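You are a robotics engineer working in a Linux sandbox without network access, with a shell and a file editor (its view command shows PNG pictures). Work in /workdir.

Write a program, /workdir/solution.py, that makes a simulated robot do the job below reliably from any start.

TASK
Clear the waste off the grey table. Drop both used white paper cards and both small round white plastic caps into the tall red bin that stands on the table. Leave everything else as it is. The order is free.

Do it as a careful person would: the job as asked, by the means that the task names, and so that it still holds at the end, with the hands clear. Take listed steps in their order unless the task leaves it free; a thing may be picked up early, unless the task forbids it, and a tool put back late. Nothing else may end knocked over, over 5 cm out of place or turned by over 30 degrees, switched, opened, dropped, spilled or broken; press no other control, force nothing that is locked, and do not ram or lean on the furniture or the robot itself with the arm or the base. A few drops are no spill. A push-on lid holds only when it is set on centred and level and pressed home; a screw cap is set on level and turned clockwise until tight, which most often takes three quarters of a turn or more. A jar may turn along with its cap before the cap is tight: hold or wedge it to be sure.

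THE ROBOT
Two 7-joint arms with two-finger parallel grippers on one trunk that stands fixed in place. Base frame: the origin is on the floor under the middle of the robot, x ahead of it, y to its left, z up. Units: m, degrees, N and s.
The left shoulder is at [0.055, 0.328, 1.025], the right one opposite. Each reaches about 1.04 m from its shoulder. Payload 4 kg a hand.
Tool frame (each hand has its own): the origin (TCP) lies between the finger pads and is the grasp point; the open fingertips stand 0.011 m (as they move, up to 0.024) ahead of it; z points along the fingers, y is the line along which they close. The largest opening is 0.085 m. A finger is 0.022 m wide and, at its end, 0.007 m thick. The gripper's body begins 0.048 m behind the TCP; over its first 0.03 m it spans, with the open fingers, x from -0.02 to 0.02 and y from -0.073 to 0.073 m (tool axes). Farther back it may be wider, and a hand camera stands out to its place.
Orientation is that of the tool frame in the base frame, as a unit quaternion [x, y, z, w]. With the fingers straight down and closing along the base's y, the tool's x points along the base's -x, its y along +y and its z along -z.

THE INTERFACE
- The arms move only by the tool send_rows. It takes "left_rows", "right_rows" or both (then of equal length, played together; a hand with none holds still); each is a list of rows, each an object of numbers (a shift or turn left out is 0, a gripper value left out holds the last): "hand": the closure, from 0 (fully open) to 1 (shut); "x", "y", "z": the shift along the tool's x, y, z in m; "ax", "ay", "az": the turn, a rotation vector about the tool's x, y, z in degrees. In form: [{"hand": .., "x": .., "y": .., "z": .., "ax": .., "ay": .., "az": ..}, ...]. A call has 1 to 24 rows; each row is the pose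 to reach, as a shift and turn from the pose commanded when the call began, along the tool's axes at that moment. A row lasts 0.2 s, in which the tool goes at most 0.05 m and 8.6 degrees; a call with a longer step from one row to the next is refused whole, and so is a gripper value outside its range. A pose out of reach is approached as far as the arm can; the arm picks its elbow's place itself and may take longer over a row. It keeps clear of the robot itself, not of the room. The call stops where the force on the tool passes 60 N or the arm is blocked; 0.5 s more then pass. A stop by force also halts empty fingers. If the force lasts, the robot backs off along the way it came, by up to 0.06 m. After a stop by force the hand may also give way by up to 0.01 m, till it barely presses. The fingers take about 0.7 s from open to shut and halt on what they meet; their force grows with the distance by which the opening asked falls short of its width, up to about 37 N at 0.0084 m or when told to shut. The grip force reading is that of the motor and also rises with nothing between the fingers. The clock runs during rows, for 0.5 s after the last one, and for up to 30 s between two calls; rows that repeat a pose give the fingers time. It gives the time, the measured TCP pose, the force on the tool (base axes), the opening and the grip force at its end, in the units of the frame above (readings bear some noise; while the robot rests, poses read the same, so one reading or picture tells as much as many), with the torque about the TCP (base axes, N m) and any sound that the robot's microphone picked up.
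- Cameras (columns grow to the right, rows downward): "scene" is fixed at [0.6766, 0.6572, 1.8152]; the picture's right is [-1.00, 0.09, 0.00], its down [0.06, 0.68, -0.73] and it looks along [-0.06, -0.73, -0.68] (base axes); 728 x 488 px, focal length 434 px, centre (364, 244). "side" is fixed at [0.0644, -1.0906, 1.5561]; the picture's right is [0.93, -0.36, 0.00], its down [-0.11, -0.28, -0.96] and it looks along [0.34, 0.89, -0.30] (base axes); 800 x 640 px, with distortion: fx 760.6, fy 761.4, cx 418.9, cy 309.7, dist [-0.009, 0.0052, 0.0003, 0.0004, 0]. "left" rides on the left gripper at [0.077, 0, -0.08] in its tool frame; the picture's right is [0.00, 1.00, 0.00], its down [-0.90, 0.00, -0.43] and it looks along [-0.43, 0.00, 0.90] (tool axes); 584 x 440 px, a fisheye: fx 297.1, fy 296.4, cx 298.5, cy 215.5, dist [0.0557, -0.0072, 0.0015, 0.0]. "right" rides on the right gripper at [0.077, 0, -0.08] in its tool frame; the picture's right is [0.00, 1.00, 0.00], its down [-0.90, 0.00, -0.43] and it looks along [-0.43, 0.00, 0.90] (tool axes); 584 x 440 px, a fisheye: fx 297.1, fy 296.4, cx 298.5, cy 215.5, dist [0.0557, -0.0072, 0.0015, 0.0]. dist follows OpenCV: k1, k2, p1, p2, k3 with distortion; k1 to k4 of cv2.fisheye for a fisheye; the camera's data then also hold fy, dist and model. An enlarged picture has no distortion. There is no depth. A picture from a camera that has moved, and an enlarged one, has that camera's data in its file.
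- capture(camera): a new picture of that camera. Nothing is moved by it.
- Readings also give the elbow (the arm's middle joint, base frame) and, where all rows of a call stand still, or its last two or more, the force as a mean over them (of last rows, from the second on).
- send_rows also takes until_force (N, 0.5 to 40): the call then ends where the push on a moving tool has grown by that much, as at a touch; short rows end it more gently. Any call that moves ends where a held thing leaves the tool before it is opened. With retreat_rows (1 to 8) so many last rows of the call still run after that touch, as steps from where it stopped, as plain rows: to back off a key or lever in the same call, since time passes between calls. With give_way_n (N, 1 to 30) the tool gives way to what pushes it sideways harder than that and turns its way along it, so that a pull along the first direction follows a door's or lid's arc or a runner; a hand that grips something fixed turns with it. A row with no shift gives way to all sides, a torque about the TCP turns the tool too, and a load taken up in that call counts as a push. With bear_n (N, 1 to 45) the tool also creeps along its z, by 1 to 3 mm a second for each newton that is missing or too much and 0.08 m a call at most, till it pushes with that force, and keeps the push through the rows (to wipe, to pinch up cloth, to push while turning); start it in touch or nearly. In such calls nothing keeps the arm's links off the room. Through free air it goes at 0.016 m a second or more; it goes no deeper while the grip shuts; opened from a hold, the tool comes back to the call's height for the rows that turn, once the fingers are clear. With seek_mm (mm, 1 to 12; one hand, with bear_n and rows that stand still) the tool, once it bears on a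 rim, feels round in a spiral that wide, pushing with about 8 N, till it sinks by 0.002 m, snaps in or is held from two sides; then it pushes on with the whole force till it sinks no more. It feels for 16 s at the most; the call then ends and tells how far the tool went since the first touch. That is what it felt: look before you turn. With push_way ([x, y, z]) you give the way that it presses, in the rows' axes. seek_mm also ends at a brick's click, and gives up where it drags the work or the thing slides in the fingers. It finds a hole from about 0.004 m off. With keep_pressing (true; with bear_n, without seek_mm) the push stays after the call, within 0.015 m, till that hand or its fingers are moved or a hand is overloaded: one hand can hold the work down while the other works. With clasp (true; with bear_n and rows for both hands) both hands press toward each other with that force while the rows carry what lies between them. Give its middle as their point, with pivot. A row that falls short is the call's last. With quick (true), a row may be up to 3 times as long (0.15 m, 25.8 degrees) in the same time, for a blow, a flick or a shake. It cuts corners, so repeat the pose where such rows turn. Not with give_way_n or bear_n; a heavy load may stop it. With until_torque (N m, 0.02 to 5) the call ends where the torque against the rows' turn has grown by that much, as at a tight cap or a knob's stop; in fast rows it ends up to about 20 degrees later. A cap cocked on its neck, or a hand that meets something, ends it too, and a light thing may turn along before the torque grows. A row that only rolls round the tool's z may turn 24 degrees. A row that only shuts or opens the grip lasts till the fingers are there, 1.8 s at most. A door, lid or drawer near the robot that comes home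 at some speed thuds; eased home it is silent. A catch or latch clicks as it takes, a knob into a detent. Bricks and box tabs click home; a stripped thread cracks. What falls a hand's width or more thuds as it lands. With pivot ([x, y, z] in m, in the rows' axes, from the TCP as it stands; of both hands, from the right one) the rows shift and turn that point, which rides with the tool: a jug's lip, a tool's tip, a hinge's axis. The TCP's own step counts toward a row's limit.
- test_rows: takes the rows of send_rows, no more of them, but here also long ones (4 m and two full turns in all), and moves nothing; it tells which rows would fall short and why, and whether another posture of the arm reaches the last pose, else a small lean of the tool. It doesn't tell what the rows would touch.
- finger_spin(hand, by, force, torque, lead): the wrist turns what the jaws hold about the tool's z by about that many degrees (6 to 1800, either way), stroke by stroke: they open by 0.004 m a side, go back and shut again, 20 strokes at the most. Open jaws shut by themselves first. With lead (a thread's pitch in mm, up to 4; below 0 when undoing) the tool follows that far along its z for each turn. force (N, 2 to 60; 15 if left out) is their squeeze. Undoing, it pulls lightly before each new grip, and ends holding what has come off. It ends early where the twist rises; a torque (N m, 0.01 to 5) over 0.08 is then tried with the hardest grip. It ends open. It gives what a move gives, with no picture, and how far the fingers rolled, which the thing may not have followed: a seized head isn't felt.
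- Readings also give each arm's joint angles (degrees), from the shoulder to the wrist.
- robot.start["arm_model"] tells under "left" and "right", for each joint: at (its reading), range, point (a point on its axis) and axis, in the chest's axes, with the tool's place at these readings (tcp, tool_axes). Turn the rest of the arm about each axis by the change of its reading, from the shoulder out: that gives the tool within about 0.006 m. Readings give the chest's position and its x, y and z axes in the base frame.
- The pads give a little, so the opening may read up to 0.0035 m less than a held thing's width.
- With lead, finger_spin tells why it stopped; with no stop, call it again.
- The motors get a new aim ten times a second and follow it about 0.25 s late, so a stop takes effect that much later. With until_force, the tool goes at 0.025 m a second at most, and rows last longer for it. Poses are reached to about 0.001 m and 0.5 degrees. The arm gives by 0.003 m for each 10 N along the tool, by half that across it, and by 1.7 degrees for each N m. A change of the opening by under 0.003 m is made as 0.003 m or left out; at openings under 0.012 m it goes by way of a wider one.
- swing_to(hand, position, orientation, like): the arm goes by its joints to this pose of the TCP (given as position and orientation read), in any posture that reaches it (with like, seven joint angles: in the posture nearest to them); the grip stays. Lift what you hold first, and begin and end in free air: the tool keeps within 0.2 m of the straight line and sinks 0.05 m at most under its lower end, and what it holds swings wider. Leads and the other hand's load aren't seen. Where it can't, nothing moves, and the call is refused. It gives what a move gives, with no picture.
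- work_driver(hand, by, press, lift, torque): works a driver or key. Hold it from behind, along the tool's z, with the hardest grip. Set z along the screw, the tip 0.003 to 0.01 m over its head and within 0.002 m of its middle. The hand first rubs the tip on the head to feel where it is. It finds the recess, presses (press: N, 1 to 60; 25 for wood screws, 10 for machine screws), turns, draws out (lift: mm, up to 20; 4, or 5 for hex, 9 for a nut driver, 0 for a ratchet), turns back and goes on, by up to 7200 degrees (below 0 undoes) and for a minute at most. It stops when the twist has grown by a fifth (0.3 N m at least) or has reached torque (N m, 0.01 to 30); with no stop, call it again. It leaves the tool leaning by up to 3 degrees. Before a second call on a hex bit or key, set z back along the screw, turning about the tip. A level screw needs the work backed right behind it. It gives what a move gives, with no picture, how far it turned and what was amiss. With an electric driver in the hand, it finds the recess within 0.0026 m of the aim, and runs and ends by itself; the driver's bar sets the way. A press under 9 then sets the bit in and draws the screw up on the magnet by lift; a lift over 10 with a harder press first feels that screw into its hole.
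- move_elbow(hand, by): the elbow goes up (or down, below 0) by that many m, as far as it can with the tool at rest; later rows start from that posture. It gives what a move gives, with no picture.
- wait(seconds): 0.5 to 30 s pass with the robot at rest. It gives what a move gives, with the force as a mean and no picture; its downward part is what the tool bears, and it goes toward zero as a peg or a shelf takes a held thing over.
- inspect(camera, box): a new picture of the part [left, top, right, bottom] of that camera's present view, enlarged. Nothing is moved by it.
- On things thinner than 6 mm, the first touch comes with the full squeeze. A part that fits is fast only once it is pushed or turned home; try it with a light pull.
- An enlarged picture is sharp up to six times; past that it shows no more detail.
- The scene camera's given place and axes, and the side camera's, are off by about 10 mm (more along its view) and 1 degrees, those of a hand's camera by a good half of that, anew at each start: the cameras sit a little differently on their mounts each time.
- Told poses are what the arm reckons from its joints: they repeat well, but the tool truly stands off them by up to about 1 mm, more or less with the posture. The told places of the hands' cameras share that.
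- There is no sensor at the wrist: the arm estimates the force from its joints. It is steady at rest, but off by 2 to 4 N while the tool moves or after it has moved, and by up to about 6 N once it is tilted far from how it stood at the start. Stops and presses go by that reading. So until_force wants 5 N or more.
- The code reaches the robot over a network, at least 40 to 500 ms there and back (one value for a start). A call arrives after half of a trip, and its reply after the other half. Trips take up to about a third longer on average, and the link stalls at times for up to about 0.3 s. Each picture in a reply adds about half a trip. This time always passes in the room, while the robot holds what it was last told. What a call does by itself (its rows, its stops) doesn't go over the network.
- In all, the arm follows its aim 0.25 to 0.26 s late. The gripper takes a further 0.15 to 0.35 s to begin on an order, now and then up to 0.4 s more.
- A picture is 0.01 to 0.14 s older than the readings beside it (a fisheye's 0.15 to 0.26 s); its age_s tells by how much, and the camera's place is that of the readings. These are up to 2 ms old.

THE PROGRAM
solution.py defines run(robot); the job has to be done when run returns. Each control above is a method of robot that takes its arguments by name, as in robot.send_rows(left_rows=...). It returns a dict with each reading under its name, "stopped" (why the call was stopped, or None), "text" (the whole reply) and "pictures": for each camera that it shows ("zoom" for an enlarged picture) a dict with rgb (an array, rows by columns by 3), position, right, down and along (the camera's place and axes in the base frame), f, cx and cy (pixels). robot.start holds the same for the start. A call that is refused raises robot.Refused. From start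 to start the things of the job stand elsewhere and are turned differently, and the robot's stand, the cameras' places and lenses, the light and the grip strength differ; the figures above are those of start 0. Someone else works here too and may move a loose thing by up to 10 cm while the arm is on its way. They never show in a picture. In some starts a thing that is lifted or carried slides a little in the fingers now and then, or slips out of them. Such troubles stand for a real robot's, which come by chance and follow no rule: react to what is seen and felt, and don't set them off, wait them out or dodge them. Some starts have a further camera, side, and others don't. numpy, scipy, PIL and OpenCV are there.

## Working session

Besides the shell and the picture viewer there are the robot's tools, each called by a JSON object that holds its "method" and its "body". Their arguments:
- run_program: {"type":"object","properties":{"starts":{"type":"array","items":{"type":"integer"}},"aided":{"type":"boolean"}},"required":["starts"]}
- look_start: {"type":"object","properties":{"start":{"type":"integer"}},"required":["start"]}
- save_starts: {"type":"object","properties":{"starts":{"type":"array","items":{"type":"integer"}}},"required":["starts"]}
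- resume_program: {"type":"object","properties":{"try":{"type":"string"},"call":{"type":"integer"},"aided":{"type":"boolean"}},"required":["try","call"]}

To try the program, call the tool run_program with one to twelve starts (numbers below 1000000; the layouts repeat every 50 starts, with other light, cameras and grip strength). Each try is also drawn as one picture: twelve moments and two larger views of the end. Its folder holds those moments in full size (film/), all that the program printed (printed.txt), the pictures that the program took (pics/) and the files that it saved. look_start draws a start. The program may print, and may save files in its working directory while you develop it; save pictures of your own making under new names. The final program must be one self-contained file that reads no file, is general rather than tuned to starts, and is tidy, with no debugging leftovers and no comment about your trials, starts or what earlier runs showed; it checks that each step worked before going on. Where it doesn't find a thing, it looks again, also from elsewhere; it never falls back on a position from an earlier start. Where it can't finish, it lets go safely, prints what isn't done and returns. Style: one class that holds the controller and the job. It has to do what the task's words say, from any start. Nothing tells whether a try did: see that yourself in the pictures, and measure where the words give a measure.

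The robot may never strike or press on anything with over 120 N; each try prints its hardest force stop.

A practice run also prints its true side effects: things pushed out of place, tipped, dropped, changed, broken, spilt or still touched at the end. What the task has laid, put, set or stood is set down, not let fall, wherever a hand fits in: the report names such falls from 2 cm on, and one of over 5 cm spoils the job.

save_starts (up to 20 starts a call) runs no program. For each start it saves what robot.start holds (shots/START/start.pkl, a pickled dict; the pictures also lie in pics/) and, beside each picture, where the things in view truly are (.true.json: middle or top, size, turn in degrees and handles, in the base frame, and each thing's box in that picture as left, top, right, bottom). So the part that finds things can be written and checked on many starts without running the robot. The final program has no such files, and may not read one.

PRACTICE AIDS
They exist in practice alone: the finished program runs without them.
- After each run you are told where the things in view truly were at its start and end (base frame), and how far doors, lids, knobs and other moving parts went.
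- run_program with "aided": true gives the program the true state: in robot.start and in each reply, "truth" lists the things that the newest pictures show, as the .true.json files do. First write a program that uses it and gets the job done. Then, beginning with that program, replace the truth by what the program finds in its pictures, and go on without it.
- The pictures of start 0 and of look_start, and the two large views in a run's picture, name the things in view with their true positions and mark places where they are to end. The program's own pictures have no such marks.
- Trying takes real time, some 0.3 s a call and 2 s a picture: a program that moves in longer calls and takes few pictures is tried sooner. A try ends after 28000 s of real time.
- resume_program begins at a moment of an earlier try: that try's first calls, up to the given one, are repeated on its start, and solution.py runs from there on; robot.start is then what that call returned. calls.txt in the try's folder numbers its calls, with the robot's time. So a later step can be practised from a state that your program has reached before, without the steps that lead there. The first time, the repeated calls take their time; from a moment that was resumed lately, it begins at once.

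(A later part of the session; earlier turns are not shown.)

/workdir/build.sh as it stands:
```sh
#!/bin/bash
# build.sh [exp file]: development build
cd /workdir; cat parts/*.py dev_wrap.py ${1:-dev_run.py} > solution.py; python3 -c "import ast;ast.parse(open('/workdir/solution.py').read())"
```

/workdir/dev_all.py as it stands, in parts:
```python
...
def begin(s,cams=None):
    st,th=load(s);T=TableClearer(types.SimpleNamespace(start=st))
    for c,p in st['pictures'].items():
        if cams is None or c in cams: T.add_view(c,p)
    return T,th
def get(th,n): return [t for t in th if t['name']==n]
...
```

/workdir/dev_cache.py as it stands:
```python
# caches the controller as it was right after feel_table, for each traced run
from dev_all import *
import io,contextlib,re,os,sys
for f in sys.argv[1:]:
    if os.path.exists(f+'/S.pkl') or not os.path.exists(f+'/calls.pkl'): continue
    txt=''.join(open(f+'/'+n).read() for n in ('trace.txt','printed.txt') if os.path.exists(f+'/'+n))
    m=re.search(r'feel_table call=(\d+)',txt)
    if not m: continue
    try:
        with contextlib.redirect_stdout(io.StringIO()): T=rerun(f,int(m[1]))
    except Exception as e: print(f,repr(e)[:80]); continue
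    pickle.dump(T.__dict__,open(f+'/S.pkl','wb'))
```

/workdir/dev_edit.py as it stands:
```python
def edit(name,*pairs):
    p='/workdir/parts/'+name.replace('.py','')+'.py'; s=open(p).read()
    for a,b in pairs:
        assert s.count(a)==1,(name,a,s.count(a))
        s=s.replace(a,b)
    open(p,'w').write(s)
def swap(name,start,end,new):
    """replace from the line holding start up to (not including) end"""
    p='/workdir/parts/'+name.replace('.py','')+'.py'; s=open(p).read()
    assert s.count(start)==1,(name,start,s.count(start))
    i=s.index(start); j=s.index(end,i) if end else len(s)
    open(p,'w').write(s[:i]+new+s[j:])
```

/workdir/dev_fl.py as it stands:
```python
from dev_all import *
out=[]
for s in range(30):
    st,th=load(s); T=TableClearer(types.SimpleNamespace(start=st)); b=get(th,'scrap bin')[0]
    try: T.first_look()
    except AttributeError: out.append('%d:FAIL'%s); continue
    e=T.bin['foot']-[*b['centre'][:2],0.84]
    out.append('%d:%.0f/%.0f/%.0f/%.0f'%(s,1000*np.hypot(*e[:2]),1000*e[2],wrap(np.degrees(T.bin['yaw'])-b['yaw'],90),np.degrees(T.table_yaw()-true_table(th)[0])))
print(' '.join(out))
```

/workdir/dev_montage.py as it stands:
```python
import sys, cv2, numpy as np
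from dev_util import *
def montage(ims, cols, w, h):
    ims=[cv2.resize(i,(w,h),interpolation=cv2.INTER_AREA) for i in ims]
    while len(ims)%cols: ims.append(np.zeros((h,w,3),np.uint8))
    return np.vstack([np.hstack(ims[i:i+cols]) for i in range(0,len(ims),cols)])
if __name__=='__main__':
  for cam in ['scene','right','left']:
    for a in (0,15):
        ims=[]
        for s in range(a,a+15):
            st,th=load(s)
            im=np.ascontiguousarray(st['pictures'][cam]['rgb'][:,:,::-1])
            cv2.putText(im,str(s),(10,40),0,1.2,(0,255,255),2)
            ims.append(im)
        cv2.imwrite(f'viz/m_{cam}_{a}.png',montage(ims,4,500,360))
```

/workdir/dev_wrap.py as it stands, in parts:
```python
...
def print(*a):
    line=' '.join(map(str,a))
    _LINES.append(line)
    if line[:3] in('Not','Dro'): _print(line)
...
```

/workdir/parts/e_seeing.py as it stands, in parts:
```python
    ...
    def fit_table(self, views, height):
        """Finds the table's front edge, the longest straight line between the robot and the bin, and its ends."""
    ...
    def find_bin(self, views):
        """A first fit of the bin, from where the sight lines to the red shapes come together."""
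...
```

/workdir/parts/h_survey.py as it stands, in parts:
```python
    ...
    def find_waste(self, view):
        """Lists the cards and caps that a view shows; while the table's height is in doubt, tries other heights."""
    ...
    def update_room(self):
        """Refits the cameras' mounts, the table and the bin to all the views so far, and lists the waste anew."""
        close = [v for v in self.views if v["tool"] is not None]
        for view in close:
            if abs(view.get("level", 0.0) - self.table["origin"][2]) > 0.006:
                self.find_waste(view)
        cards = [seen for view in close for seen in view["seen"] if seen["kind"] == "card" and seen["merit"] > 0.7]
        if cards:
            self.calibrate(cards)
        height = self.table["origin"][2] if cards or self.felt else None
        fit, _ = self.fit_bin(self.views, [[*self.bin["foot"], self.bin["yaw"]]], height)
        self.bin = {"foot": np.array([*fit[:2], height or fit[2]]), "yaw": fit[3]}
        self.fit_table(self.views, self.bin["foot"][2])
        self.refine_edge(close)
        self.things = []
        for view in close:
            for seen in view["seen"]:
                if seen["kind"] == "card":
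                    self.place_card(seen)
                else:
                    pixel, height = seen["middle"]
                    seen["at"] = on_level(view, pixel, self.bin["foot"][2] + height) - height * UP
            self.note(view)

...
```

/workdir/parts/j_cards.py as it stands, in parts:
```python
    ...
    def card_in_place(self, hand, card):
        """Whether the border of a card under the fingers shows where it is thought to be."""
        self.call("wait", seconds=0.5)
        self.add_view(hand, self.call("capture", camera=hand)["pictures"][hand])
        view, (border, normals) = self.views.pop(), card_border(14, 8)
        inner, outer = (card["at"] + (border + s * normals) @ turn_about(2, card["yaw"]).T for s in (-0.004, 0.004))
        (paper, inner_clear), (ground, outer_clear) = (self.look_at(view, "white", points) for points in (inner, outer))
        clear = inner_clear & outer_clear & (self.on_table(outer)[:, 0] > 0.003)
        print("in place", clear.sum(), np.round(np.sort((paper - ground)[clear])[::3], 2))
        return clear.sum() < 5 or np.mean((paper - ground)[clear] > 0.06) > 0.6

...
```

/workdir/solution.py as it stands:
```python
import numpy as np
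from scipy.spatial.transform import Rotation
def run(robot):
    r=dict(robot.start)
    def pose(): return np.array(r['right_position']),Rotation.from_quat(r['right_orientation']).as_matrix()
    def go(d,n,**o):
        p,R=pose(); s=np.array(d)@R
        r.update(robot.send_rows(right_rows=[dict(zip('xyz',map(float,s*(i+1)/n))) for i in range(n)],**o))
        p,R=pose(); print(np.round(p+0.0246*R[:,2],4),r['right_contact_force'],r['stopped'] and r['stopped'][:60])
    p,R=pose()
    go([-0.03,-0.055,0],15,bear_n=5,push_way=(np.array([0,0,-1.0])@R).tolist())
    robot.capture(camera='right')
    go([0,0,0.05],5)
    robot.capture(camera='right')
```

View /workdir/viz/a.png

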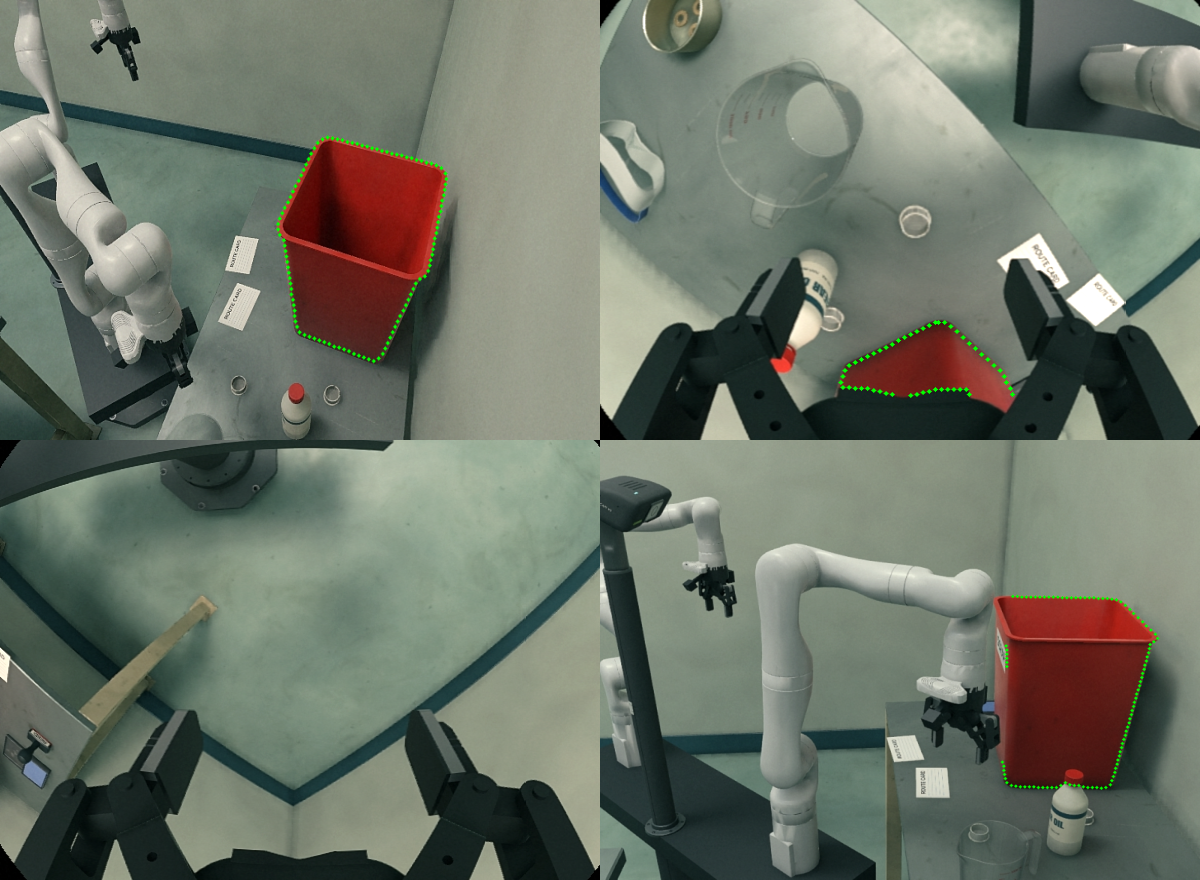

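```bash
cd /workdir && cat parts/f_cards.py
```

```text
    # ------------------------------------------------------------------ finding the cards

    def past_bin(self, eyes, points):
        """Which sight lines from the eyes to the points pass the bin by."""
        turn = turn_about(2, self.bin["yaw"])
        a, b = (eyes - self.bin["foot"]) @ turn, (points - self.bin["foot"]) @ turn
        slope = (BIN_HALF_TOP - BIN_HALF_FOOT) / BIN_HEIGHT
        faces = np.array([(1, 0, -slope), (-1, 0, -slope), (0, 1, -slope), (0, -1, -slope), (0, 0, 1)]).T
        limits = [BIN_HALF_FOOT + 0.003] * 4 + [BIN_HEIGHT + 0.003]
        a, b = a @ faces - limits, b @ faces - limits
        crossing = a / np.where(np.abs(a - b) < 1e-9, 1e-9, a - b)
        enter, leave = np.where(a > 0, crossing, 0).max(-1), np.where(b > 0, crossing, 1).min(-1)
        return ((a > 0) & (b > 0)).any(-1) | (enter > leave)

    def look_at(self, view, layer, points):
        """A layer of the view at base-frame points, and whether the robot and the bin leave them in sight."""
        pixels, inside = project(view, points)
        clear = inside & (sample(view["free"], pixels) > 0) & self.past_bin(view["position"], points)
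        return sample(view[layer], pixels), clear

    def table_grid(self, step, height=0.0, rim=0.0):
        right, left = self.table["ends"]
        u, v = np.arange(-rim, TABLE_DEPTH + rim, step), np.arange(right - rim, left + rim, step)
        return self.from_table(np.stack(np.broadcast_arrays(u[:, None], v, height), -1))

    def level_map(self, view, layer, step, height, rim):
        """A layer of the view laid out over the table at that height, blank where hidden, with its grid."""
        def laid_out(grid):
            values, clear = self.look_at(view, layer, grid)
            return np.where(clear & (unit(grid - view["position"])[..., 2] < -0.25), values, np.nan), grid

        coarse, grid = laid_out(self.table_grid(8 * step, height, rim))
        rows, columns = (8 * np.flatnonzero(ndimage.binary_dilation(np.isfinite(coarse).any(axis))) for axis in (1, 0))
        if not len(rows):
            return coarse, grid
        return laid_out(self.table_grid(step, height, rim)[rows[0]:rows[-1] + 8, columns[0]:columns[-1] + 8])

    def find_cards(self, view, height=0.0):
        """The cards in a view: bright rectangles of a card's size on the table's level."""
        step, pad = 0.003, 28
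        white, grid = self.level_map(view, "white", step, height + CARD_THICKNESS, 0.1)
        closed = cv2.morphologyEx(np.nan_to_num(white), cv2.MORPH_CLOSE, np.ones((4, 4), np.uint8))
        rows, columns = white.shape
        white = np.pad(cv2.blur(closed, (2, 2)) + 0 * white, pad, constant_values=np.nan)
        border, normals = card_border(4, 2)
        yaws = np.radians(np.arange(0, 180, 6))
        scores = np.zeros((len(yaws), rows, columns), np.float32)
        for score, yaw in zip(scores, yaws):
            inner, outer = (np.round((border + s * normals) @ turn_about(2, yaw).T / step).astype(int) + pad
                            for s in (-0.008, 0.008))
            for (i, j, _), (k, m, _) in zip(inner, outer):
                contrast = white[i:i + rows, j:j + columns] - white[k:k + rows, m:m + columns]
                score += np.nan_to_num(np.clip(contrast / 0.12 - 1, -1, 1), copy=False)
        best, cards = cv2.blur(scores.max(0), (3, 3)), []
        for _ in range(5):
            i, j = np.unravel_index(best.argmax(), best.shape)
            if best[i, j] < 4:
                break
            cv2.circle(best, (int(j), int(i)), 10, 0, -1)
            around = scores[:, max(i - 1, 0):i + 2, max(j - 1, 0):j + 2].mean((1, 2))
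            yaw = yaws[ndimage.uniform_filter1d(around, 3, mode="wrap").argmax()] + self.table_yaw()
            card = self.fit_card(view, grid[i, j], yaw)
            if card and all(np.linalg.norm(card["at"] - other["at"]) > 0.015 for other in cards):
                cards.append(card)
        return cards

    def fit_card(self, view, centre, yaw):
        """Fits a card's outline to the edges near a guess; None unless they bear it out."""
        border, normals = card_border(14, 8)
        half = (border * normals).sum(1)
        scale, height = 1.0, centre[2]
        for reach in (0.012, 0.007, 0.005):
            turn = turn_about(2, yaw)
            places, outward = centre + scale * border @ turn.T, normals @ turn.T
            pixel = np.linalg.norm(on_level(view, project(view, places)[0] + 0.5, height) - places, axis=1).mean() * 1.4
            steps = np.linspace(1, -1, 49) * max(reach, 3.5 * pixel)
            white, clear = self.look_at(view, "white", places[:, None] + steps[:, None] * outward[:, None])
            rising = np.maximum.accumulate(np.exp(white), axis=1)
            ground, paper = rising[:, 4], rising[:, -1]
            good = clear.all(1) & (paper > 1.12 * ground)
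            if good.sum() < 16:
                return None
            level = np.clip((rising - ground[:, None]) / np.maximum(paper - ground, 1)[:, None], 0, 1)
            offset = steps[-1] + np.clip((level - 0.5) * 4 + 0.5, 0, 1)[:, 1:].sum(1) * (steps[0] - steps[1])
            edge = places + offset[:, None] * outward
            system = np.column_stack([outward[:, :2], np.cross(places - centre, outward)[:, 2], half])
            prior = np.diag([0.01, 0.01, 0.002, 0.02 if self.height_doubt > 0.004 else 0.2])
            weight = good.astype(float)
            for _ in range(5):
                change = np.linalg.lstsq(np.vstack([system * weight[:, None], prior]),
                                         np.append(offset * weight, [0, 0, 0, (1 - scale) * prior[3, 3]]), rcond=None)[0]
                miss = offset - system @ change
                weight = good / np.sqrt(1 + (miss / (0.0005 + 0.4 * pixel)) ** 2)
            centre, yaw, scale = centre + [*change[:2], 0], yaw + change[2], scale + change[3]
        fits = good & (np.abs(miss) < 0.0008 + 0.6 * pixel)
        x, y = product(np.linspace(-0.85, 0.85, 12) * CARD_HALF[0], np.linspace(-0.85, 0.85, 8) * CARD_HALF[1])
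        face, seen = self.look_at(view, "white", centre + np.column_stack([x, y, 0 * x]) @ turn_about(2, yaw).T)
        blank = face[seen] > np.log(np.median(paper[good] + ground[good]) / 2)
        sides = [fits[normals @ n > 0.5].sum() for n in ((1, 0, 0), (-1, 0, 0), (0, 1, 0), (0, -1, 0))]
        fitting = fits.sum() / max(clear.all(1).sum(), 1)
        if (fits.sum() < 18 or fitting < 0.62 or abs(scale - 1) > 0.03 + 4 * self.height_doubt
                or max(sides[:2]) < 4 or max(sides[2:]) < 5 or seen.sum() < 20 or blank.mean() < 0.7):
            return None
        merit = fits.mean() * np.interp(fitting, (0.7, 0.9), (0.1, 1)) * np.interp(blank.mean(), (0.7, 0.9), (0.1, 1))
        return {"kind": "card", "at": centre, "yaw": yaw, "view": view, "pixels": project(view, edge[fits])[0],
                "normals": normals[fits], "pixel": pixel, "merit": merit}

    def calibrate(self, sightings):
        """Fits the hand cameras' mounts and the table's height to the card edges seen from several places."""
        for tolerance in (0.03, 0.004):
            cards, owner = [], []
            for seen in sightings:
                same = [i for i, c in enumerate(cards) if np.linalg.norm(c[:2] - seen["at"][:2]) < tolerance
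                        and abs(wrap(c[2] - seen["yaw"], np.pi)) < 0.02 + 4 * tolerance]
                if not same:
                    cards.append(np.array([*seen["at"][:2], seen["yaw"]]))
                owner.append(same[0] if same else len(cards) - 1)
            index = np.concatenate([np.full(len(s["pixels"]), i) for i, s in enumerate(sightings)])
            told = [dict(s["view"], **s["view"]["told"]) for s in sightings]
            directions = np.vstack([rays(view, s["pixels"]) for view, s in zip(told, sightings)])
            normals = np.vstack([s["normals"] * np.sign(np.cos(s["yaw"] - cards[i][2])) for s, i in zip(sightings, owner)])
            eyes, tools, left, pixel, owner = (np.array(values)[index] for values in (
                [v["position"] for v in told], [v["tool"][1] for v in told], [v["camera"] == "left" for v in told],
                [s["pixel"] for s in sightings], owner))
            spread = np.array(2 * (3 * [0.005] + 3 * [0.009]) + [0.0005 if self.felt else 0.05, 0.5])
            anchor = np.append(np.zeros(12), [self.table["origin"][2], 0])

            def misfit(x):
                mount = np.einsum("nij,nkj->nki", tools, np.where(left[:, None], x[:6], x[6:12]).reshape(-1, 2, 3))
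                eye, d = eyes + mount[:, 0], directions + np.cross(mount[:, 1], directions)
                card = x[14:].reshape(-1, 3)[owner]
                offset = (eye + d * ((x[12] + CARD_THICKNESS - eye[:, 2]) / d[:, 2])[:, None])[:, :2] - card[:, :2]
                outward = np.einsum("nij,nj->ni", turn_about(2, card[:, 2]), normals)[:, :2]
                miss = (offset * outward).sum(1) - np.abs(normals[:, :2]) @ CARD_HALF - x[13] * pixel
                miss /= 0.0006 + 0.3 * pixel
                return np.append(0.35 * np.sign(miss) * np.sqrt(np.log1p(miss ** 2 / 4) * 4), (x[:14] - anchor) / spread)

            start = np.concatenate([self.mounts["left"], self.mounts["right"], anchor[12:], np.ravel(cards)])
            fit = optimize.least_squares(misfit, start, x_scale="jac", max_nfev=40)
            doubt = np.sqrt(np.diag(np.linalg.inv(fit.jac.T @ fit.jac + np.eye(len(start)))))
            self.mounts = {"left": fit.x[:6], "right": fit.x[6:12]}
            self.aim_doubt = {hand: 0.003 + 2 * doubt[i:i + 2].max() for hand, i in (("left", 0), ("right", 6))}
            if not self.felt:
                self.table["origin"][2], self.height_doubt = fit.x[12], doubt[12]
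            for view in self.views:
                self.remount(view)
            for seen in sightings:
                self.place_card(seen)

    def place_card(self, seen):
        """Works a sighting's place out anew from its edge pixels."""
        edge = on_level(seen["view"], seen["pixels"], self.table["origin"][2] + CARD_THICKNESS)
        seen["at"] = np.array([*seen["at"][:2], edge[0, 2]])
        for _ in range(2):
            outward = seen["normals"] @ turn_about(2, seen["yaw"]).T
            offset = ((edge - seen["at"]) * outward).sum(1) - np.abs(seen["normals"][:, :2]) @ CARD_HALF
            system = np.column_stack([outward[:, :2], np.cross(edge - seen["at"], outward)[:, 2]])
            change = np.linalg.lstsq(system, offset, rcond=None)[0]
            seen["at"], seen["yaw"] = seen["at"] + [*change[:2], 0], seen["yaw"] + change[2]

    def table_yaw(self):
        return np.arctan2(self.table["axes"][1, 0], self.table["axes"][0, 0])
```

```bash
cd /workdir && cat > dev_t.py <<'E'
from dev_all import *
for s in range(30):
    T,th=begin(s); fit,sh=T.find_bin(T.views); T.bin={'foot':fit[:3],'yaw':fit[3]}; T.fit_table(T.views,fit[2]); o=[]
    cards=[np.array(t['centre']) for t in get(th,'route card')]
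    for v in T.views:
        if v['tool'] is not None:
            T.find_waste(v)
            o+=['%s m%.2f px%.1f e%.0f'%(v['camera'][0],c['merit'],c['pixel']*1000,1000*min([np.linalg.norm((c['at']-k)[:2]) for k in cards]+[9])) for c in v['seen'] if c['kind']=='card' and c['merit']>0.7]
    print(s,'%.0f'%(1000*(fit[2]-0.84)),o,end=' ;  ')
E
python dev_t.py
```

```text
0 7 ['r m1.00 px2.7 e23', 'l m1.00 px1.4 e4', 'l m0.91 px1.6 e6'] ;  1 13 ['r m1.00 px2.4 e13', 'r m0.75 px3.2 e15', 'l m1.00 px1.6 e2', 'l m0.82 px1.4 e5'] ;  2 5 ['r m1.00 px1.8 e5', 'r m0.73 px2.9 e7', 'l m1.00 px1.4 e10'] ;  3 41 ['r m1.00 px2.7 e67', 'r m0.84 px2.0 e49', 'l m1.00 px1.6 e50', 'l m0.82 px1.4 e37'] ;  4 16 ['r m0.82 px1.7 e19'] ;  5 15 ['r m1.00 px1.3 e6', 'r m1.00 px1.3 e7', 'l m0.89 px2.6 e327'] ;  6 13 ['r m1.00 px2.3 e5', 'r m0.82 px3.4 e7', 'l m1.00 px1.7 e11', 'l m0.86 px1.5 e9'] ;  7 5 ['r m1.00 px3.5 e3', 'r m0.80 px2.9 e2', 'l m0.75 px1.6 e11', 'l m0.73 px1.8 e13'] ;  8 -4 ['r m1.00 px1.8 e3', 'r m1.00 px1.3 e3', 'l m0.70 px2.3 e19'] ;  9 25 ['r m1.00 px1.7 e20'] ;  10 22 ['r m1.00 px2.5 e28', 'l m1.00 px1.3 e13', 'l m1.00 px1.5 e24'] ;  11 11 ['r m1.00 px1.5 e2', 'r m0.91 px2.0 e8'] ;  12 15 ['r m1.00 px1.6 e11'] ;  13 17 ['l m0.80 px2.9 e433'] ;  14 9 ['r m1.00 px2.1 e19', 'r m1.00 px2.8 e24', 'l m1.00 px1.7 e12', 'l m1.00 px1.5 e7'] ;  15 24 ['r m1.00 px2.8 e47', 'r m0.98 px1.7 e26', 'l m1.00 px1.9 e17', 'l m0.84 px1.5 e10'] ;  16 6 ['r m0.75 px2.0 e19', 'l m1.00 px1.4 e5', 'l m1.00 px1.9 e5'] ;  17 23 ['r m1.00 px2.7 e41', 'r m0.73 px3.1 e48', 'l m0.80 px1.4 e11'] ;  18 22 ['r m1.00 px3.2 e33', 'l m1.00 px1.8 e23'] ;  19 16 ['r m1.00 px2.0 e12', 'l m1.00 px1.6 e7', 'l m1.00 px1.4 e8'] ;  20 18 [] ;  21 47 ['r m1.00 px1.3 e25'] ;  22 17 ['r m1.00 px1.7 e14', 'l m0.98 px2.7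 e323'] ;  23 20 ['r m1.00 px2.8 e30', 'l m1.00 px1.4 e17'] ;  24 27 ['r m1.00 px1.9 e42', 'l m1.00 px1.3 e12', 'l m1.00 px1.6 e24'] ;  25 11 ['r m0.91 px3.1 e36', 'r m0.84 px2.3 e26', 'l m1.00 px1.8 e12', 'l m0.84 px1.5 e10'] ;  26 10 ['r m1.00 px2.3 e8', 'r m0.89 px2.9 e9', 'l m1.00 px1.4 e9', 'l m1.00 px1.6 e10'] ;  27 38 ['r m1.00 px3.0 e64', 'r m0.75 px2.1 e47', 'l m1.00 px1.6 e51'] ;  28 24 ['r m1.00 px2.3 e35', 'r m1.00 px3.3 e51', 'l m1.00 px1.6 e38'] ;  29 24 ['r m1.00 px2.8 e43', 'r m0.75 px3.3 e54', 'l m1.00 px1.4 e18', 'l m0.82 px1.6 e22'] ;  
```

```bash
cd /workdir && python - <<'E'
from dev_edit import *
edit('h_survey',('''        cards = [seen for view in close for seen in view["seen"] if seen["kind"] == "card" and seen["merit"] > 0.7]
''','''        cards = [seen for view in close for seen in view["seen"] if seen["kind"] == "card" and seen["merit"] > 0.7
                 and (seen["pixel"] < 0.0022 or self.height_doubt < 0.01)]
'''))
edit('j_cards',('''        print("in place", clear.sum(), np.round(np.sort((paper - ground)[clear])[::3], 2))
''',''))
E
python dev_fl.py; ./build.sh
```

```text
0:3/3/-0/0 1:8/10/1/-0 2:8/6/1/1 3:25/2/-1/1 4:7/6/-0/0 5:7/-9/-0/0 6:12/2/1/0 7:5/-1/1/1 8:6/-3/-1/0 9:3/-5/0/-1 10:26/2/-3/-0 11:8/4/1/0 12:9/3/-0/-1 13:11/16/-0/-0 14:10/-3/1/0 15:18/2/-0/-0 16:11/-1/-1/0 17:25/4/-1/-0 18:23/4/-0/-0 19:9/11/-0/0 20:5/13/-0/0 21:26/-1/-0/0 22:3/-3/1/1 23:13/2/1/0 24:16/-0/1/0 25:8/14/0/1 26:9/11/1/0 27:10/4/-0/0 28:20/-4/0/1 29:5/11/0/0
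```

{"method": "run_program", "body": {"starts": [1,11,13,16,19]}}

```text
start 1: the program ran to its end; ended at 402 s after 228 calls; force stops 0; side effects: none; picture: runs/015_start1/film.png
truly, at the start (base frame, m): blanking cap middle [0.545, -0.151, 0.85], turned 119.0 degrees; scrap bin middle [0.761, 0.007, 1.05], turned -92.0 degrees; blanking cap middle [0.854, -0.23, 0.85], turned -24.0 degrees; route card middle [0.496, 0.156, 0.841], turned 2.0 degrees; route card middle [0.531, -0.01, 0.841], turned -86.0 degrees; measuring jug middle [0.6, -0.38, 0.912], turned 20.0 degrees; rubber stamp middle [0.561, 0.32, 0.879], turned -90.0 degrees; bottle cap middle [0.77, -0.25, 1.023], turned -90.0 degrees; ink pad middle [0.711, 0.3, 0.848], turned -180.0 degrees
truly, at the end (base frame, m): blanking cap middle [0.68, -0.003, 0.863], turned -103.0 degrees; scrap bin middle [0.761, 0.007, 1.05], turned -92.0 degrees; blanking cap middle [0.785, 0.105, 0.854], turned 30.0 degrees; route card middle [0.731, -0.041, 0.845], turned 26.0 degrees; route card middle [0.752, 0.056, 0.858], turned -107.0 degrees
search call=226 t=396 cpu=5.1  -> None []
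Dropped into the bin: 2 cards and 2 caps.

start 11: the program ran to its end; ended at 419 s after 218 calls; force stops 0; side effects: none; picture: runs/015_start11/film.png
truly, at the start (base frame, m): blanking cap middle [0.195, -0.625, 0.85], turned 53.0 degrees; scrap bin middle [0.564, -0.651, 1.05], turned -44.0 degrees; blanking cap middle [0.456, -0.82, 0.85], turned 126.0 degrees; route card middle [0.306, -0.443, 0.841], turned -138.0 degrees; route card middle [0.296, -0.681, 0.841], turned -56.0 degrees; measuring jug middle [0.156, -0.764, 0.912], turned -25.0 degrees; bottle cap middle [0.368, -0.792, 1.023], turned -135.0 degrees; gear oil bottle middle [0.368, -0.792, 0.934], turned -135.0 degrees; rusty washer middle [0.005, -0.928, 0.845], turned 135.0 degrees; scrap tin middle [-0.014, -0.933, 0.865], turned 135.0 degrees; rusty washer middle [-0.028, -0.919, 0.845], turned 135.0 degrees
truly, at the end (base frame, m): blanking cap middle [0.576, -0.603, 0.854], turned 4.0 degrees; scrap bin middle [0.564, -0.651, 1.05], turned -44.0 degrees; blanking cap middle [0.632, -0.66, 0.854], turned 50.0 degrees; route card middle [0.533, -0.653, 0.845], turned -48.0 degrees; route card middle [0.559, -0.663, 0.858], turned 47.0 degrees; measuring jug middle [0.156, -0.764, 0.912], turned -25.0 degrees; bottle cap middle [0.368, -0.792, 1.023], turned -135.0 degrees; gear oil bottle middle [0.368, -0.792, 0.934], turned -135.0 degrees
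take_cap call=52 t=118 cpu=1.8 [[0.195, -0.626]] -> False 
search call=216 t=410 cpu=5.1  -> None []
Dropped into the bin: 2 cards and 2 caps.

start 13: the program ran to its end; ended at 366 s after 209 calls; force stops 0; side effects: none; picture: runs/015_start13/film.png
truly, at the start (base frame, m): blanking cap middle [0.284, -0.642, 0.85], turned 87.0 degrees; scrap bin middle [0.651, -0.611, 1.05], turned -141.0 degrees; blanking cap middle [0.478, -0.783, 0.85], turned 53.0 degrees; route card middle [0.46, -0.295, 0.841], turned 50.0 degrees; route card middle [0.38, -0.446, 0.841], turned 39.0 degrees; measuring jug middle [0.156, -0.764, 0.912], turned -25.0 degrees; bottle cap middle [0.368, -0.792, 1.023], turned -135.0 degrees; gear oil bottle middle [0.368, -0.792, 0.934], turned -135.0 degrees; rusty washer middle [0.005, -0.928, 0.845], turned 135.0 degrees; scrap tin middle [-0.014, -0.933, 0.865], turned 135.0 degrees; rusty washer middle [-0.028, -0.919, 0.845], turned 135.0 degrees
truly, at the end (base frame, m): blanking cap middle [0.79, -0.63, 0.854], turned 152.0 degrees; scrap bin middle [0.651, -0.611, 1.05], turned -141.0 degrees; blanking cap middle [0.646, -0.643, 0.863], turned -169.0 degrees; route card middle [0.648, -0.586, 0.845], turned 160.0 degrees; route card middle [0.706, -0.638, 0.866], turned 173.0 degrees; measuring jug middle [0.156, -0.764, 0.912], turned -25.0 degrees; bottle cap middle [0.368, -0.792, 1.023], turned -135.0 degrees; gear oil bottle middle [0.368, -0.792, 0.934], turned -135.0 degrees; rusty washer middle [0.005, -0.928, 0.845], turned 135.0 degrees; scrap tin middle [-0.014, -0.933, 0.865], turned 135.0 degrees; rusty washer middle [-0.028, -0.919, 0.845], turned 135.0 degrees
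take_cap call=78 t=151 cpu=1.1 [[0.478, -0.785]] -> False 
search call=208 t=360 cpu=5.3  -> None []
Dropped into the bin: 2 cards and 2 caps.

start 16: the program ran to its end; ended at 385 s after 213 calls; force stops 0; side effects: none; picture: runs/015_start16/film.png
truly, at the start (base frame, m): blanking cap middle [0.435, 0.014, 0.85], turned 78.0 degrees; scrap bin middle [0.794, 0.042, 1.05], turned 6.0 degrees; blanking cap middle [0.709, -0.437, 0.85], turned 151.0 degrees; route card middle [0.485, 0.25, 0.841], turned 116.0 degrees; route card middle [0.545, -0.114, 0.841], turned 66.0 degrees; measuring jug middle [0.55, -0.38, 0.912], turned 20.0 degrees; rubber stamp middle [0.602, 0.32, 0.879], turned -90.0 degrees; bottle cap middle [0.72, -0.25, 1.023], turned -90.0 degrees; gear oil bottle middle [0.72, -0.25, 0.934], turned -90.0 degrees; scrap tin middle [0.55, -0.62, 0.865], turned 180.0 degrees; rusty washer middle [0.56, -0.603, 0.845], turned 180.0 degrees
truly, at the end (base frame, m): blanking cap middle [0.877, 0.006, 0.854], turned -126.0 degrees; scrap bin middle [0.794, 0.042, 1.05], turned 6.0 degrees; blanking cap middle [0.818, -0.037, 0.854], turned -14.0 degrees; route card middle [0.732, -0.001, 0.845], turned -95.0 degrees; route card middle [0.709, 0.062, 0.847], turned 101.0 degrees
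  [57 swing_to] t=124 p=[0.526, 0.074, 1.256] F=[0.3, -1.5, 1.8] op=0.0000 thud stopped (right hand): the held thing left the tool; the commanded pose is now the measured
bin_load call=57 t=124 cpu=1.5  -> False 
search call=61 t=131 cpu=1.9  -> None [('card', [0.545, -0.115], 2.0), ('card', [0.485, 0.25], 2.0), ('cap', [0.708, -0.437], 2.0), ('cap', [0.525, 0.152], 0.9)]
search call=211 t=378 cpu=5.1  -> None []
Dropped into the bin: 2 cards and 2 caps.

start 19: the program ran to its end; ended at 436 s after 213 calls; force stops 0; side effects: none; picture: runs/015_start19/film.png
truly, at the start (base frame, m): blanking cap middle [0.566, -0.144, 0.85], turned 2.0 degrees; scrap bin middle [0.636, 0.05, 1.05], turned -180.0 degrees; blanking cap middle [0.422, -0.159, 0.85], turned 132.0 degrees; route card middle [0.436, 0.15, 0.841], turned -90.0 degrees; route card middle [0.436, -0.01, 0.841], turned -86.0 degrees; rubber stamp middle [0.466, 0.32, 0.879], turned -90.0 degrees; measuring jug middle [0.55, -0.38, 0.912], turned 20.0 degrees; bottle cap middle [0.72, -0.25, 1.023], turned -90.0 degrees; ink pad middle [0.616, 0.3, 0.848], turned -180.0 degrees; gear oil bottle middle [0.72, -0.25, 0.934], turned -90.0 degrees; scrap tin middle [0.55, -0.62, 0.865], turned 180.0 degrees; rusty washer middle [0.56, -0.603, 0.845], turned 180.0 degrees
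truly, at the end (base frame, m): blanking cap middle [0.683, 0.103, 0.854], turned -67.0 degrees; scrap bin middle [0.636, 0.05, 1.05], turned 180.0 degrees; blanking cap middle [0.652, 0.162, 0.864], turned 2.0 degrees; route card middle [0.584, 0.042, 0.847], turned -153.0 degrees; route card middle [0.693, 0.03, 0.845], turned 3.0 degrees
take_cap call=82 t=163 cpu=2.2 [[0.565, -0.144]] -> False 
search call=206 t=417 cpu=4.0  -> None [('card', [0.597, 0.489], 0.1)]
Dropped into the bin: 2 cards and 2 caps.
```

```bash
cd /workdir && for s in 11 13 19; do echo "== $s"; grep -v "wait\]" runs/015_start$s/trace.txt | grep -B5 -A9 "take_cap.*False" | cut -c1-125; done; echo == 1; grep -v "wait\]" runs/015_start1/trace.txt | grep -A22 "bin_load" | sed -n '5,24p' | cut -c1-140
```

```text
== 11
  [46 swing_to] t=111 p=[0.207, -0.619, 0.956] F=[-0.1, 0.2, 1.4] op=0.0661  
seen_again call=48 t=112 cpu=0.3 [[0.195, -0.626]] -> True 
  [49 send_rows] t=114 p=[0.203, -0.622, 0.91] F=[-0.1, -0.6, 0.7] op=0.0661  
seen_again call=51 t=116 cpu=0.2 [[0.195, -0.626]] -> False 
  [52 send_rows] t=118 p=[0.208, -0.619, 0.956] F=[-0.2, -0.2, -0.1] op=0.0661  
take_cap call=52 t=118 cpu=1.8 [[0.195, -0.626]] -> False 
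  [54 send_rows] t=120 p=[0.208, -0.619, 0.956] F=[-0.1, -0.2, -0.1] op=0.0661  
  [55 swing_to] t=123 p=[0.166, -0.593, 0.943] F=[0.7, -0.5, 0.5] op=0.0661  
  [56 swing_to] t=125 p=[0.156, -0.616, 0.955] F=[-0.8, -0.3, 0.7] op=0.0661  
seen_again call=58 t=126 cpu=0.3 [[0.145, -0.622]] -> True 
  [59 send_rows] t=128 p=[0.151, -0.618, 0.912] F=[0.2, -0.4, 1.8] op=0.0661  
seen_again call=61 t=130 cpu=0.2 [[0.144, -0.622]] -> True 
  [62 send_rows] t=133 p=[0.148, -0.621, 0.87] F=[-1.6, -1.7, 1.0] op=0.0661  
  [63 send_rows] t=135 p=[0.147, -0.621, 0.871] F=[-1.5, -1.3, 1.0] op=0.0385  
  [64 send_rows] t=137 p=[0.155, -0.615, 0.955] F=[0.9, -1.4, -0.6] op=0.0385  
== 13
  [72 swing_to] t=145 p=[0.478, -0.79, 0.955] F=[-0.2, -0.6, -0.3] op=0.0655  
seen_again call=74 t=146 cpu=0.3 [[0.478, -0.785]] -> True 
  [75 send_rows] t=148 p=[0.479, -0.788, 0.911] F=[0.4, 0.0, 0.1] op=0.0655  
seen_again call=77 t=149 cpu=0.2 [[0.478, -0.785]] -> False 
  [78 send_rows] t=151 p=[0.479, -0.79, 0.956] F=[0.9, 1.4, 0.4] op=0.0655  
take_cap call=78 t=151 cpu=1.1 [[0.478, -0.785]] -> False 
  [80 send_rows] t=154 p=[0.48, -0.79, 0.956] F=[0.9, 1.0, 0.5] op=0.0655  
  [81 swing_to] t=156 p=[0.466, -0.866, 0.953] F=[0.1, -0.1, 0.4] op=0.0655  
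seen_again call=83 t=157 cpu=0.3 [[0.466, -0.872]] -> True 
  [84 send_rows] t=159 p=[0.465, -0.87, 0.908] F=[0.5, 0.2, 0.1] op=0.0655  
seen_again call=86 t=160 cpu=0.2 [[0.466, -0.872]] -> True 
  [87 send_rows] t=163 p=[0.466, -0.871, 0.867] F=[1.0, -0.7, -0.2] op=0.0655  
  [88 send_rows] t=165 p=[0.466, -0.871, 0.868] F=[1.3, -0.7, -0.2] op=0.0372  
  [89 send_rows] t=167 p=[0.465, -0.867, 0.953] F=[1.0, 1.1, 1.2] op=0.0372  
take_cap call=89 t=167 cpu=2.1 [[0.466, -0.872]] -> True 
== 19
  [76 swing_to] t=156 p=[0.573, -0.159, 0.953] F=[-2.8, 0.3, -2.7] op=0.0659  
seen_again call=78 t=157 cpu=0.2 [[0.565, -0.144]] -> True 
  [79 send_rows] t=159 p=[0.57, -0.153, 0.908] F=[-0.4, 1.7, -1.3] op=0.0659  
seen_again call=81 t=161 cpu=0.2 [[0.565, -0.144]] -> False 
  [82 send_rows] t=163 p=[0.574, -0.158, 0.953] F=[-0.4, -0.9, -1.4] op=0.0659  
take_cap call=82 t=163 cpu=2.2 [[0.565, -0.144]] -> False 
  [84 send_rows] t=166 p=[0.574, -0.158, 0.953] F=[-0.6, -1.0, -1.3] op=0.0659  
  [85 swing_to] t=168 p=[0.579, -0.21, 0.992] F=[-0.5, 1.7, -1.5] op=0.0659  
  [86 swing_to] t=170 p=[0.482, -0.169, 0.953] F=[-1.4, 0.5, -1.1] op=0.0659  
seen_again call=88 t=171 cpu=0.3 [[0.479, -0.162]] -> True 
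  [89 send_rows] t=173 p=[0.48, -0.165, 0.908] F=[-2.0, 1.3, 0.0] op=0.0659  
seen_again call=91 t=175 cpu=0.2 [[0.479, -0.162]] -> True 
  [92 send_rows] t=178 p=[0.478, -0.163, 0.868] F=[-2.2, 0.4, -0.5] op=0.0659  
  [93 send_rows] t=180 p=[0.479, -0.163, 0.868] F=[-2.1, 0.2, -0.2] op=0.0374  
  [94 send_rows] t=181 p=[0.481, -0.167, 0.953] F=[-0.9, 0.5, -1.2] op=0.0374  
== 1
seen_again call=96 t=177 cpu=0.3 [[0.853, -0.231]] -> True 
  [97 send_rows] t=179 p=[0.84, -0.264, 0.91] F=[3.0, 3.5, 0.0] op=0.0000  
seen_again call=99 t=180 cpu=0.2 [[0.854, -0.231]] -> True 
  [100 send_rows] t=183 p=[0.847, -0.246, 0.878] F=[2.4, 2.6, 3.8] op=0.0000  
  [101 send_rows] t=187 p=[0.846, -0.336, 0.874] F=[0.8, 1.3, -0.2] op=0.0000  
  [102 send_rows] t=190 p=[0.835, -0.359, 0.926] F=[3.3, 2.8, 1.7] op=0.0000  
seen_again call=104 t=191 cpu=0.2 [[0.856, -0.292]] -> True 
  [105 send_rows] t=193 p=[0.835, -0.359, 0.927] F=[3.2, 3.0, 1.6] op=0.0560  
  [106 swing_to] t=197 p=[0.823, -0.359, 0.927] F=[2.9, 2.7, 0.6] op=0.0560  
seen_again call=108 t=198 cpu=0.3 [[0.852, -0.288]] -> True 
  [109 send_rows] t=200 p=[0.833, -0.325, 0.897] F=[1.9, 1.2, 0.9] op=0.0560  
seen_again call=111 t=201 cpu=0.2 [[0.851, -0.288]] -> True 
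  [112 send_rows] t=204 p=[0.846, -0.298, 0.87] F=[1.0, 2.1, 0.4] op=0.0560  
  [113 send_rows] t=206 p=[0.846, -0.298, 0.87] F=[0.8, 2.2, 0.4] op=0.0448  
  [114 send_rows] t=207 p=[0.817, -0.354, 0.927] F=[0.2, 2.4, 0.9] op=0.0448  
take_cap call=114 t=207 cpu=3.0 [[0.851, -0.288]] -> True 
  [115 swing_to] t=210 p=[0.86, -0.365, 0.983] F=[2.9, 0.8, -1.7] op=0.0448  
  [117 swing_to] t=211 p=[0.895, -0.363, 1.112] F=[3.0, 2.2, -1.7] op=0.0448  
  [119 swing_to] t=212 p=[0.885, -0.315, 1.25] F=[2.6, 3.3, -0.6] op=0.0448  
--
```

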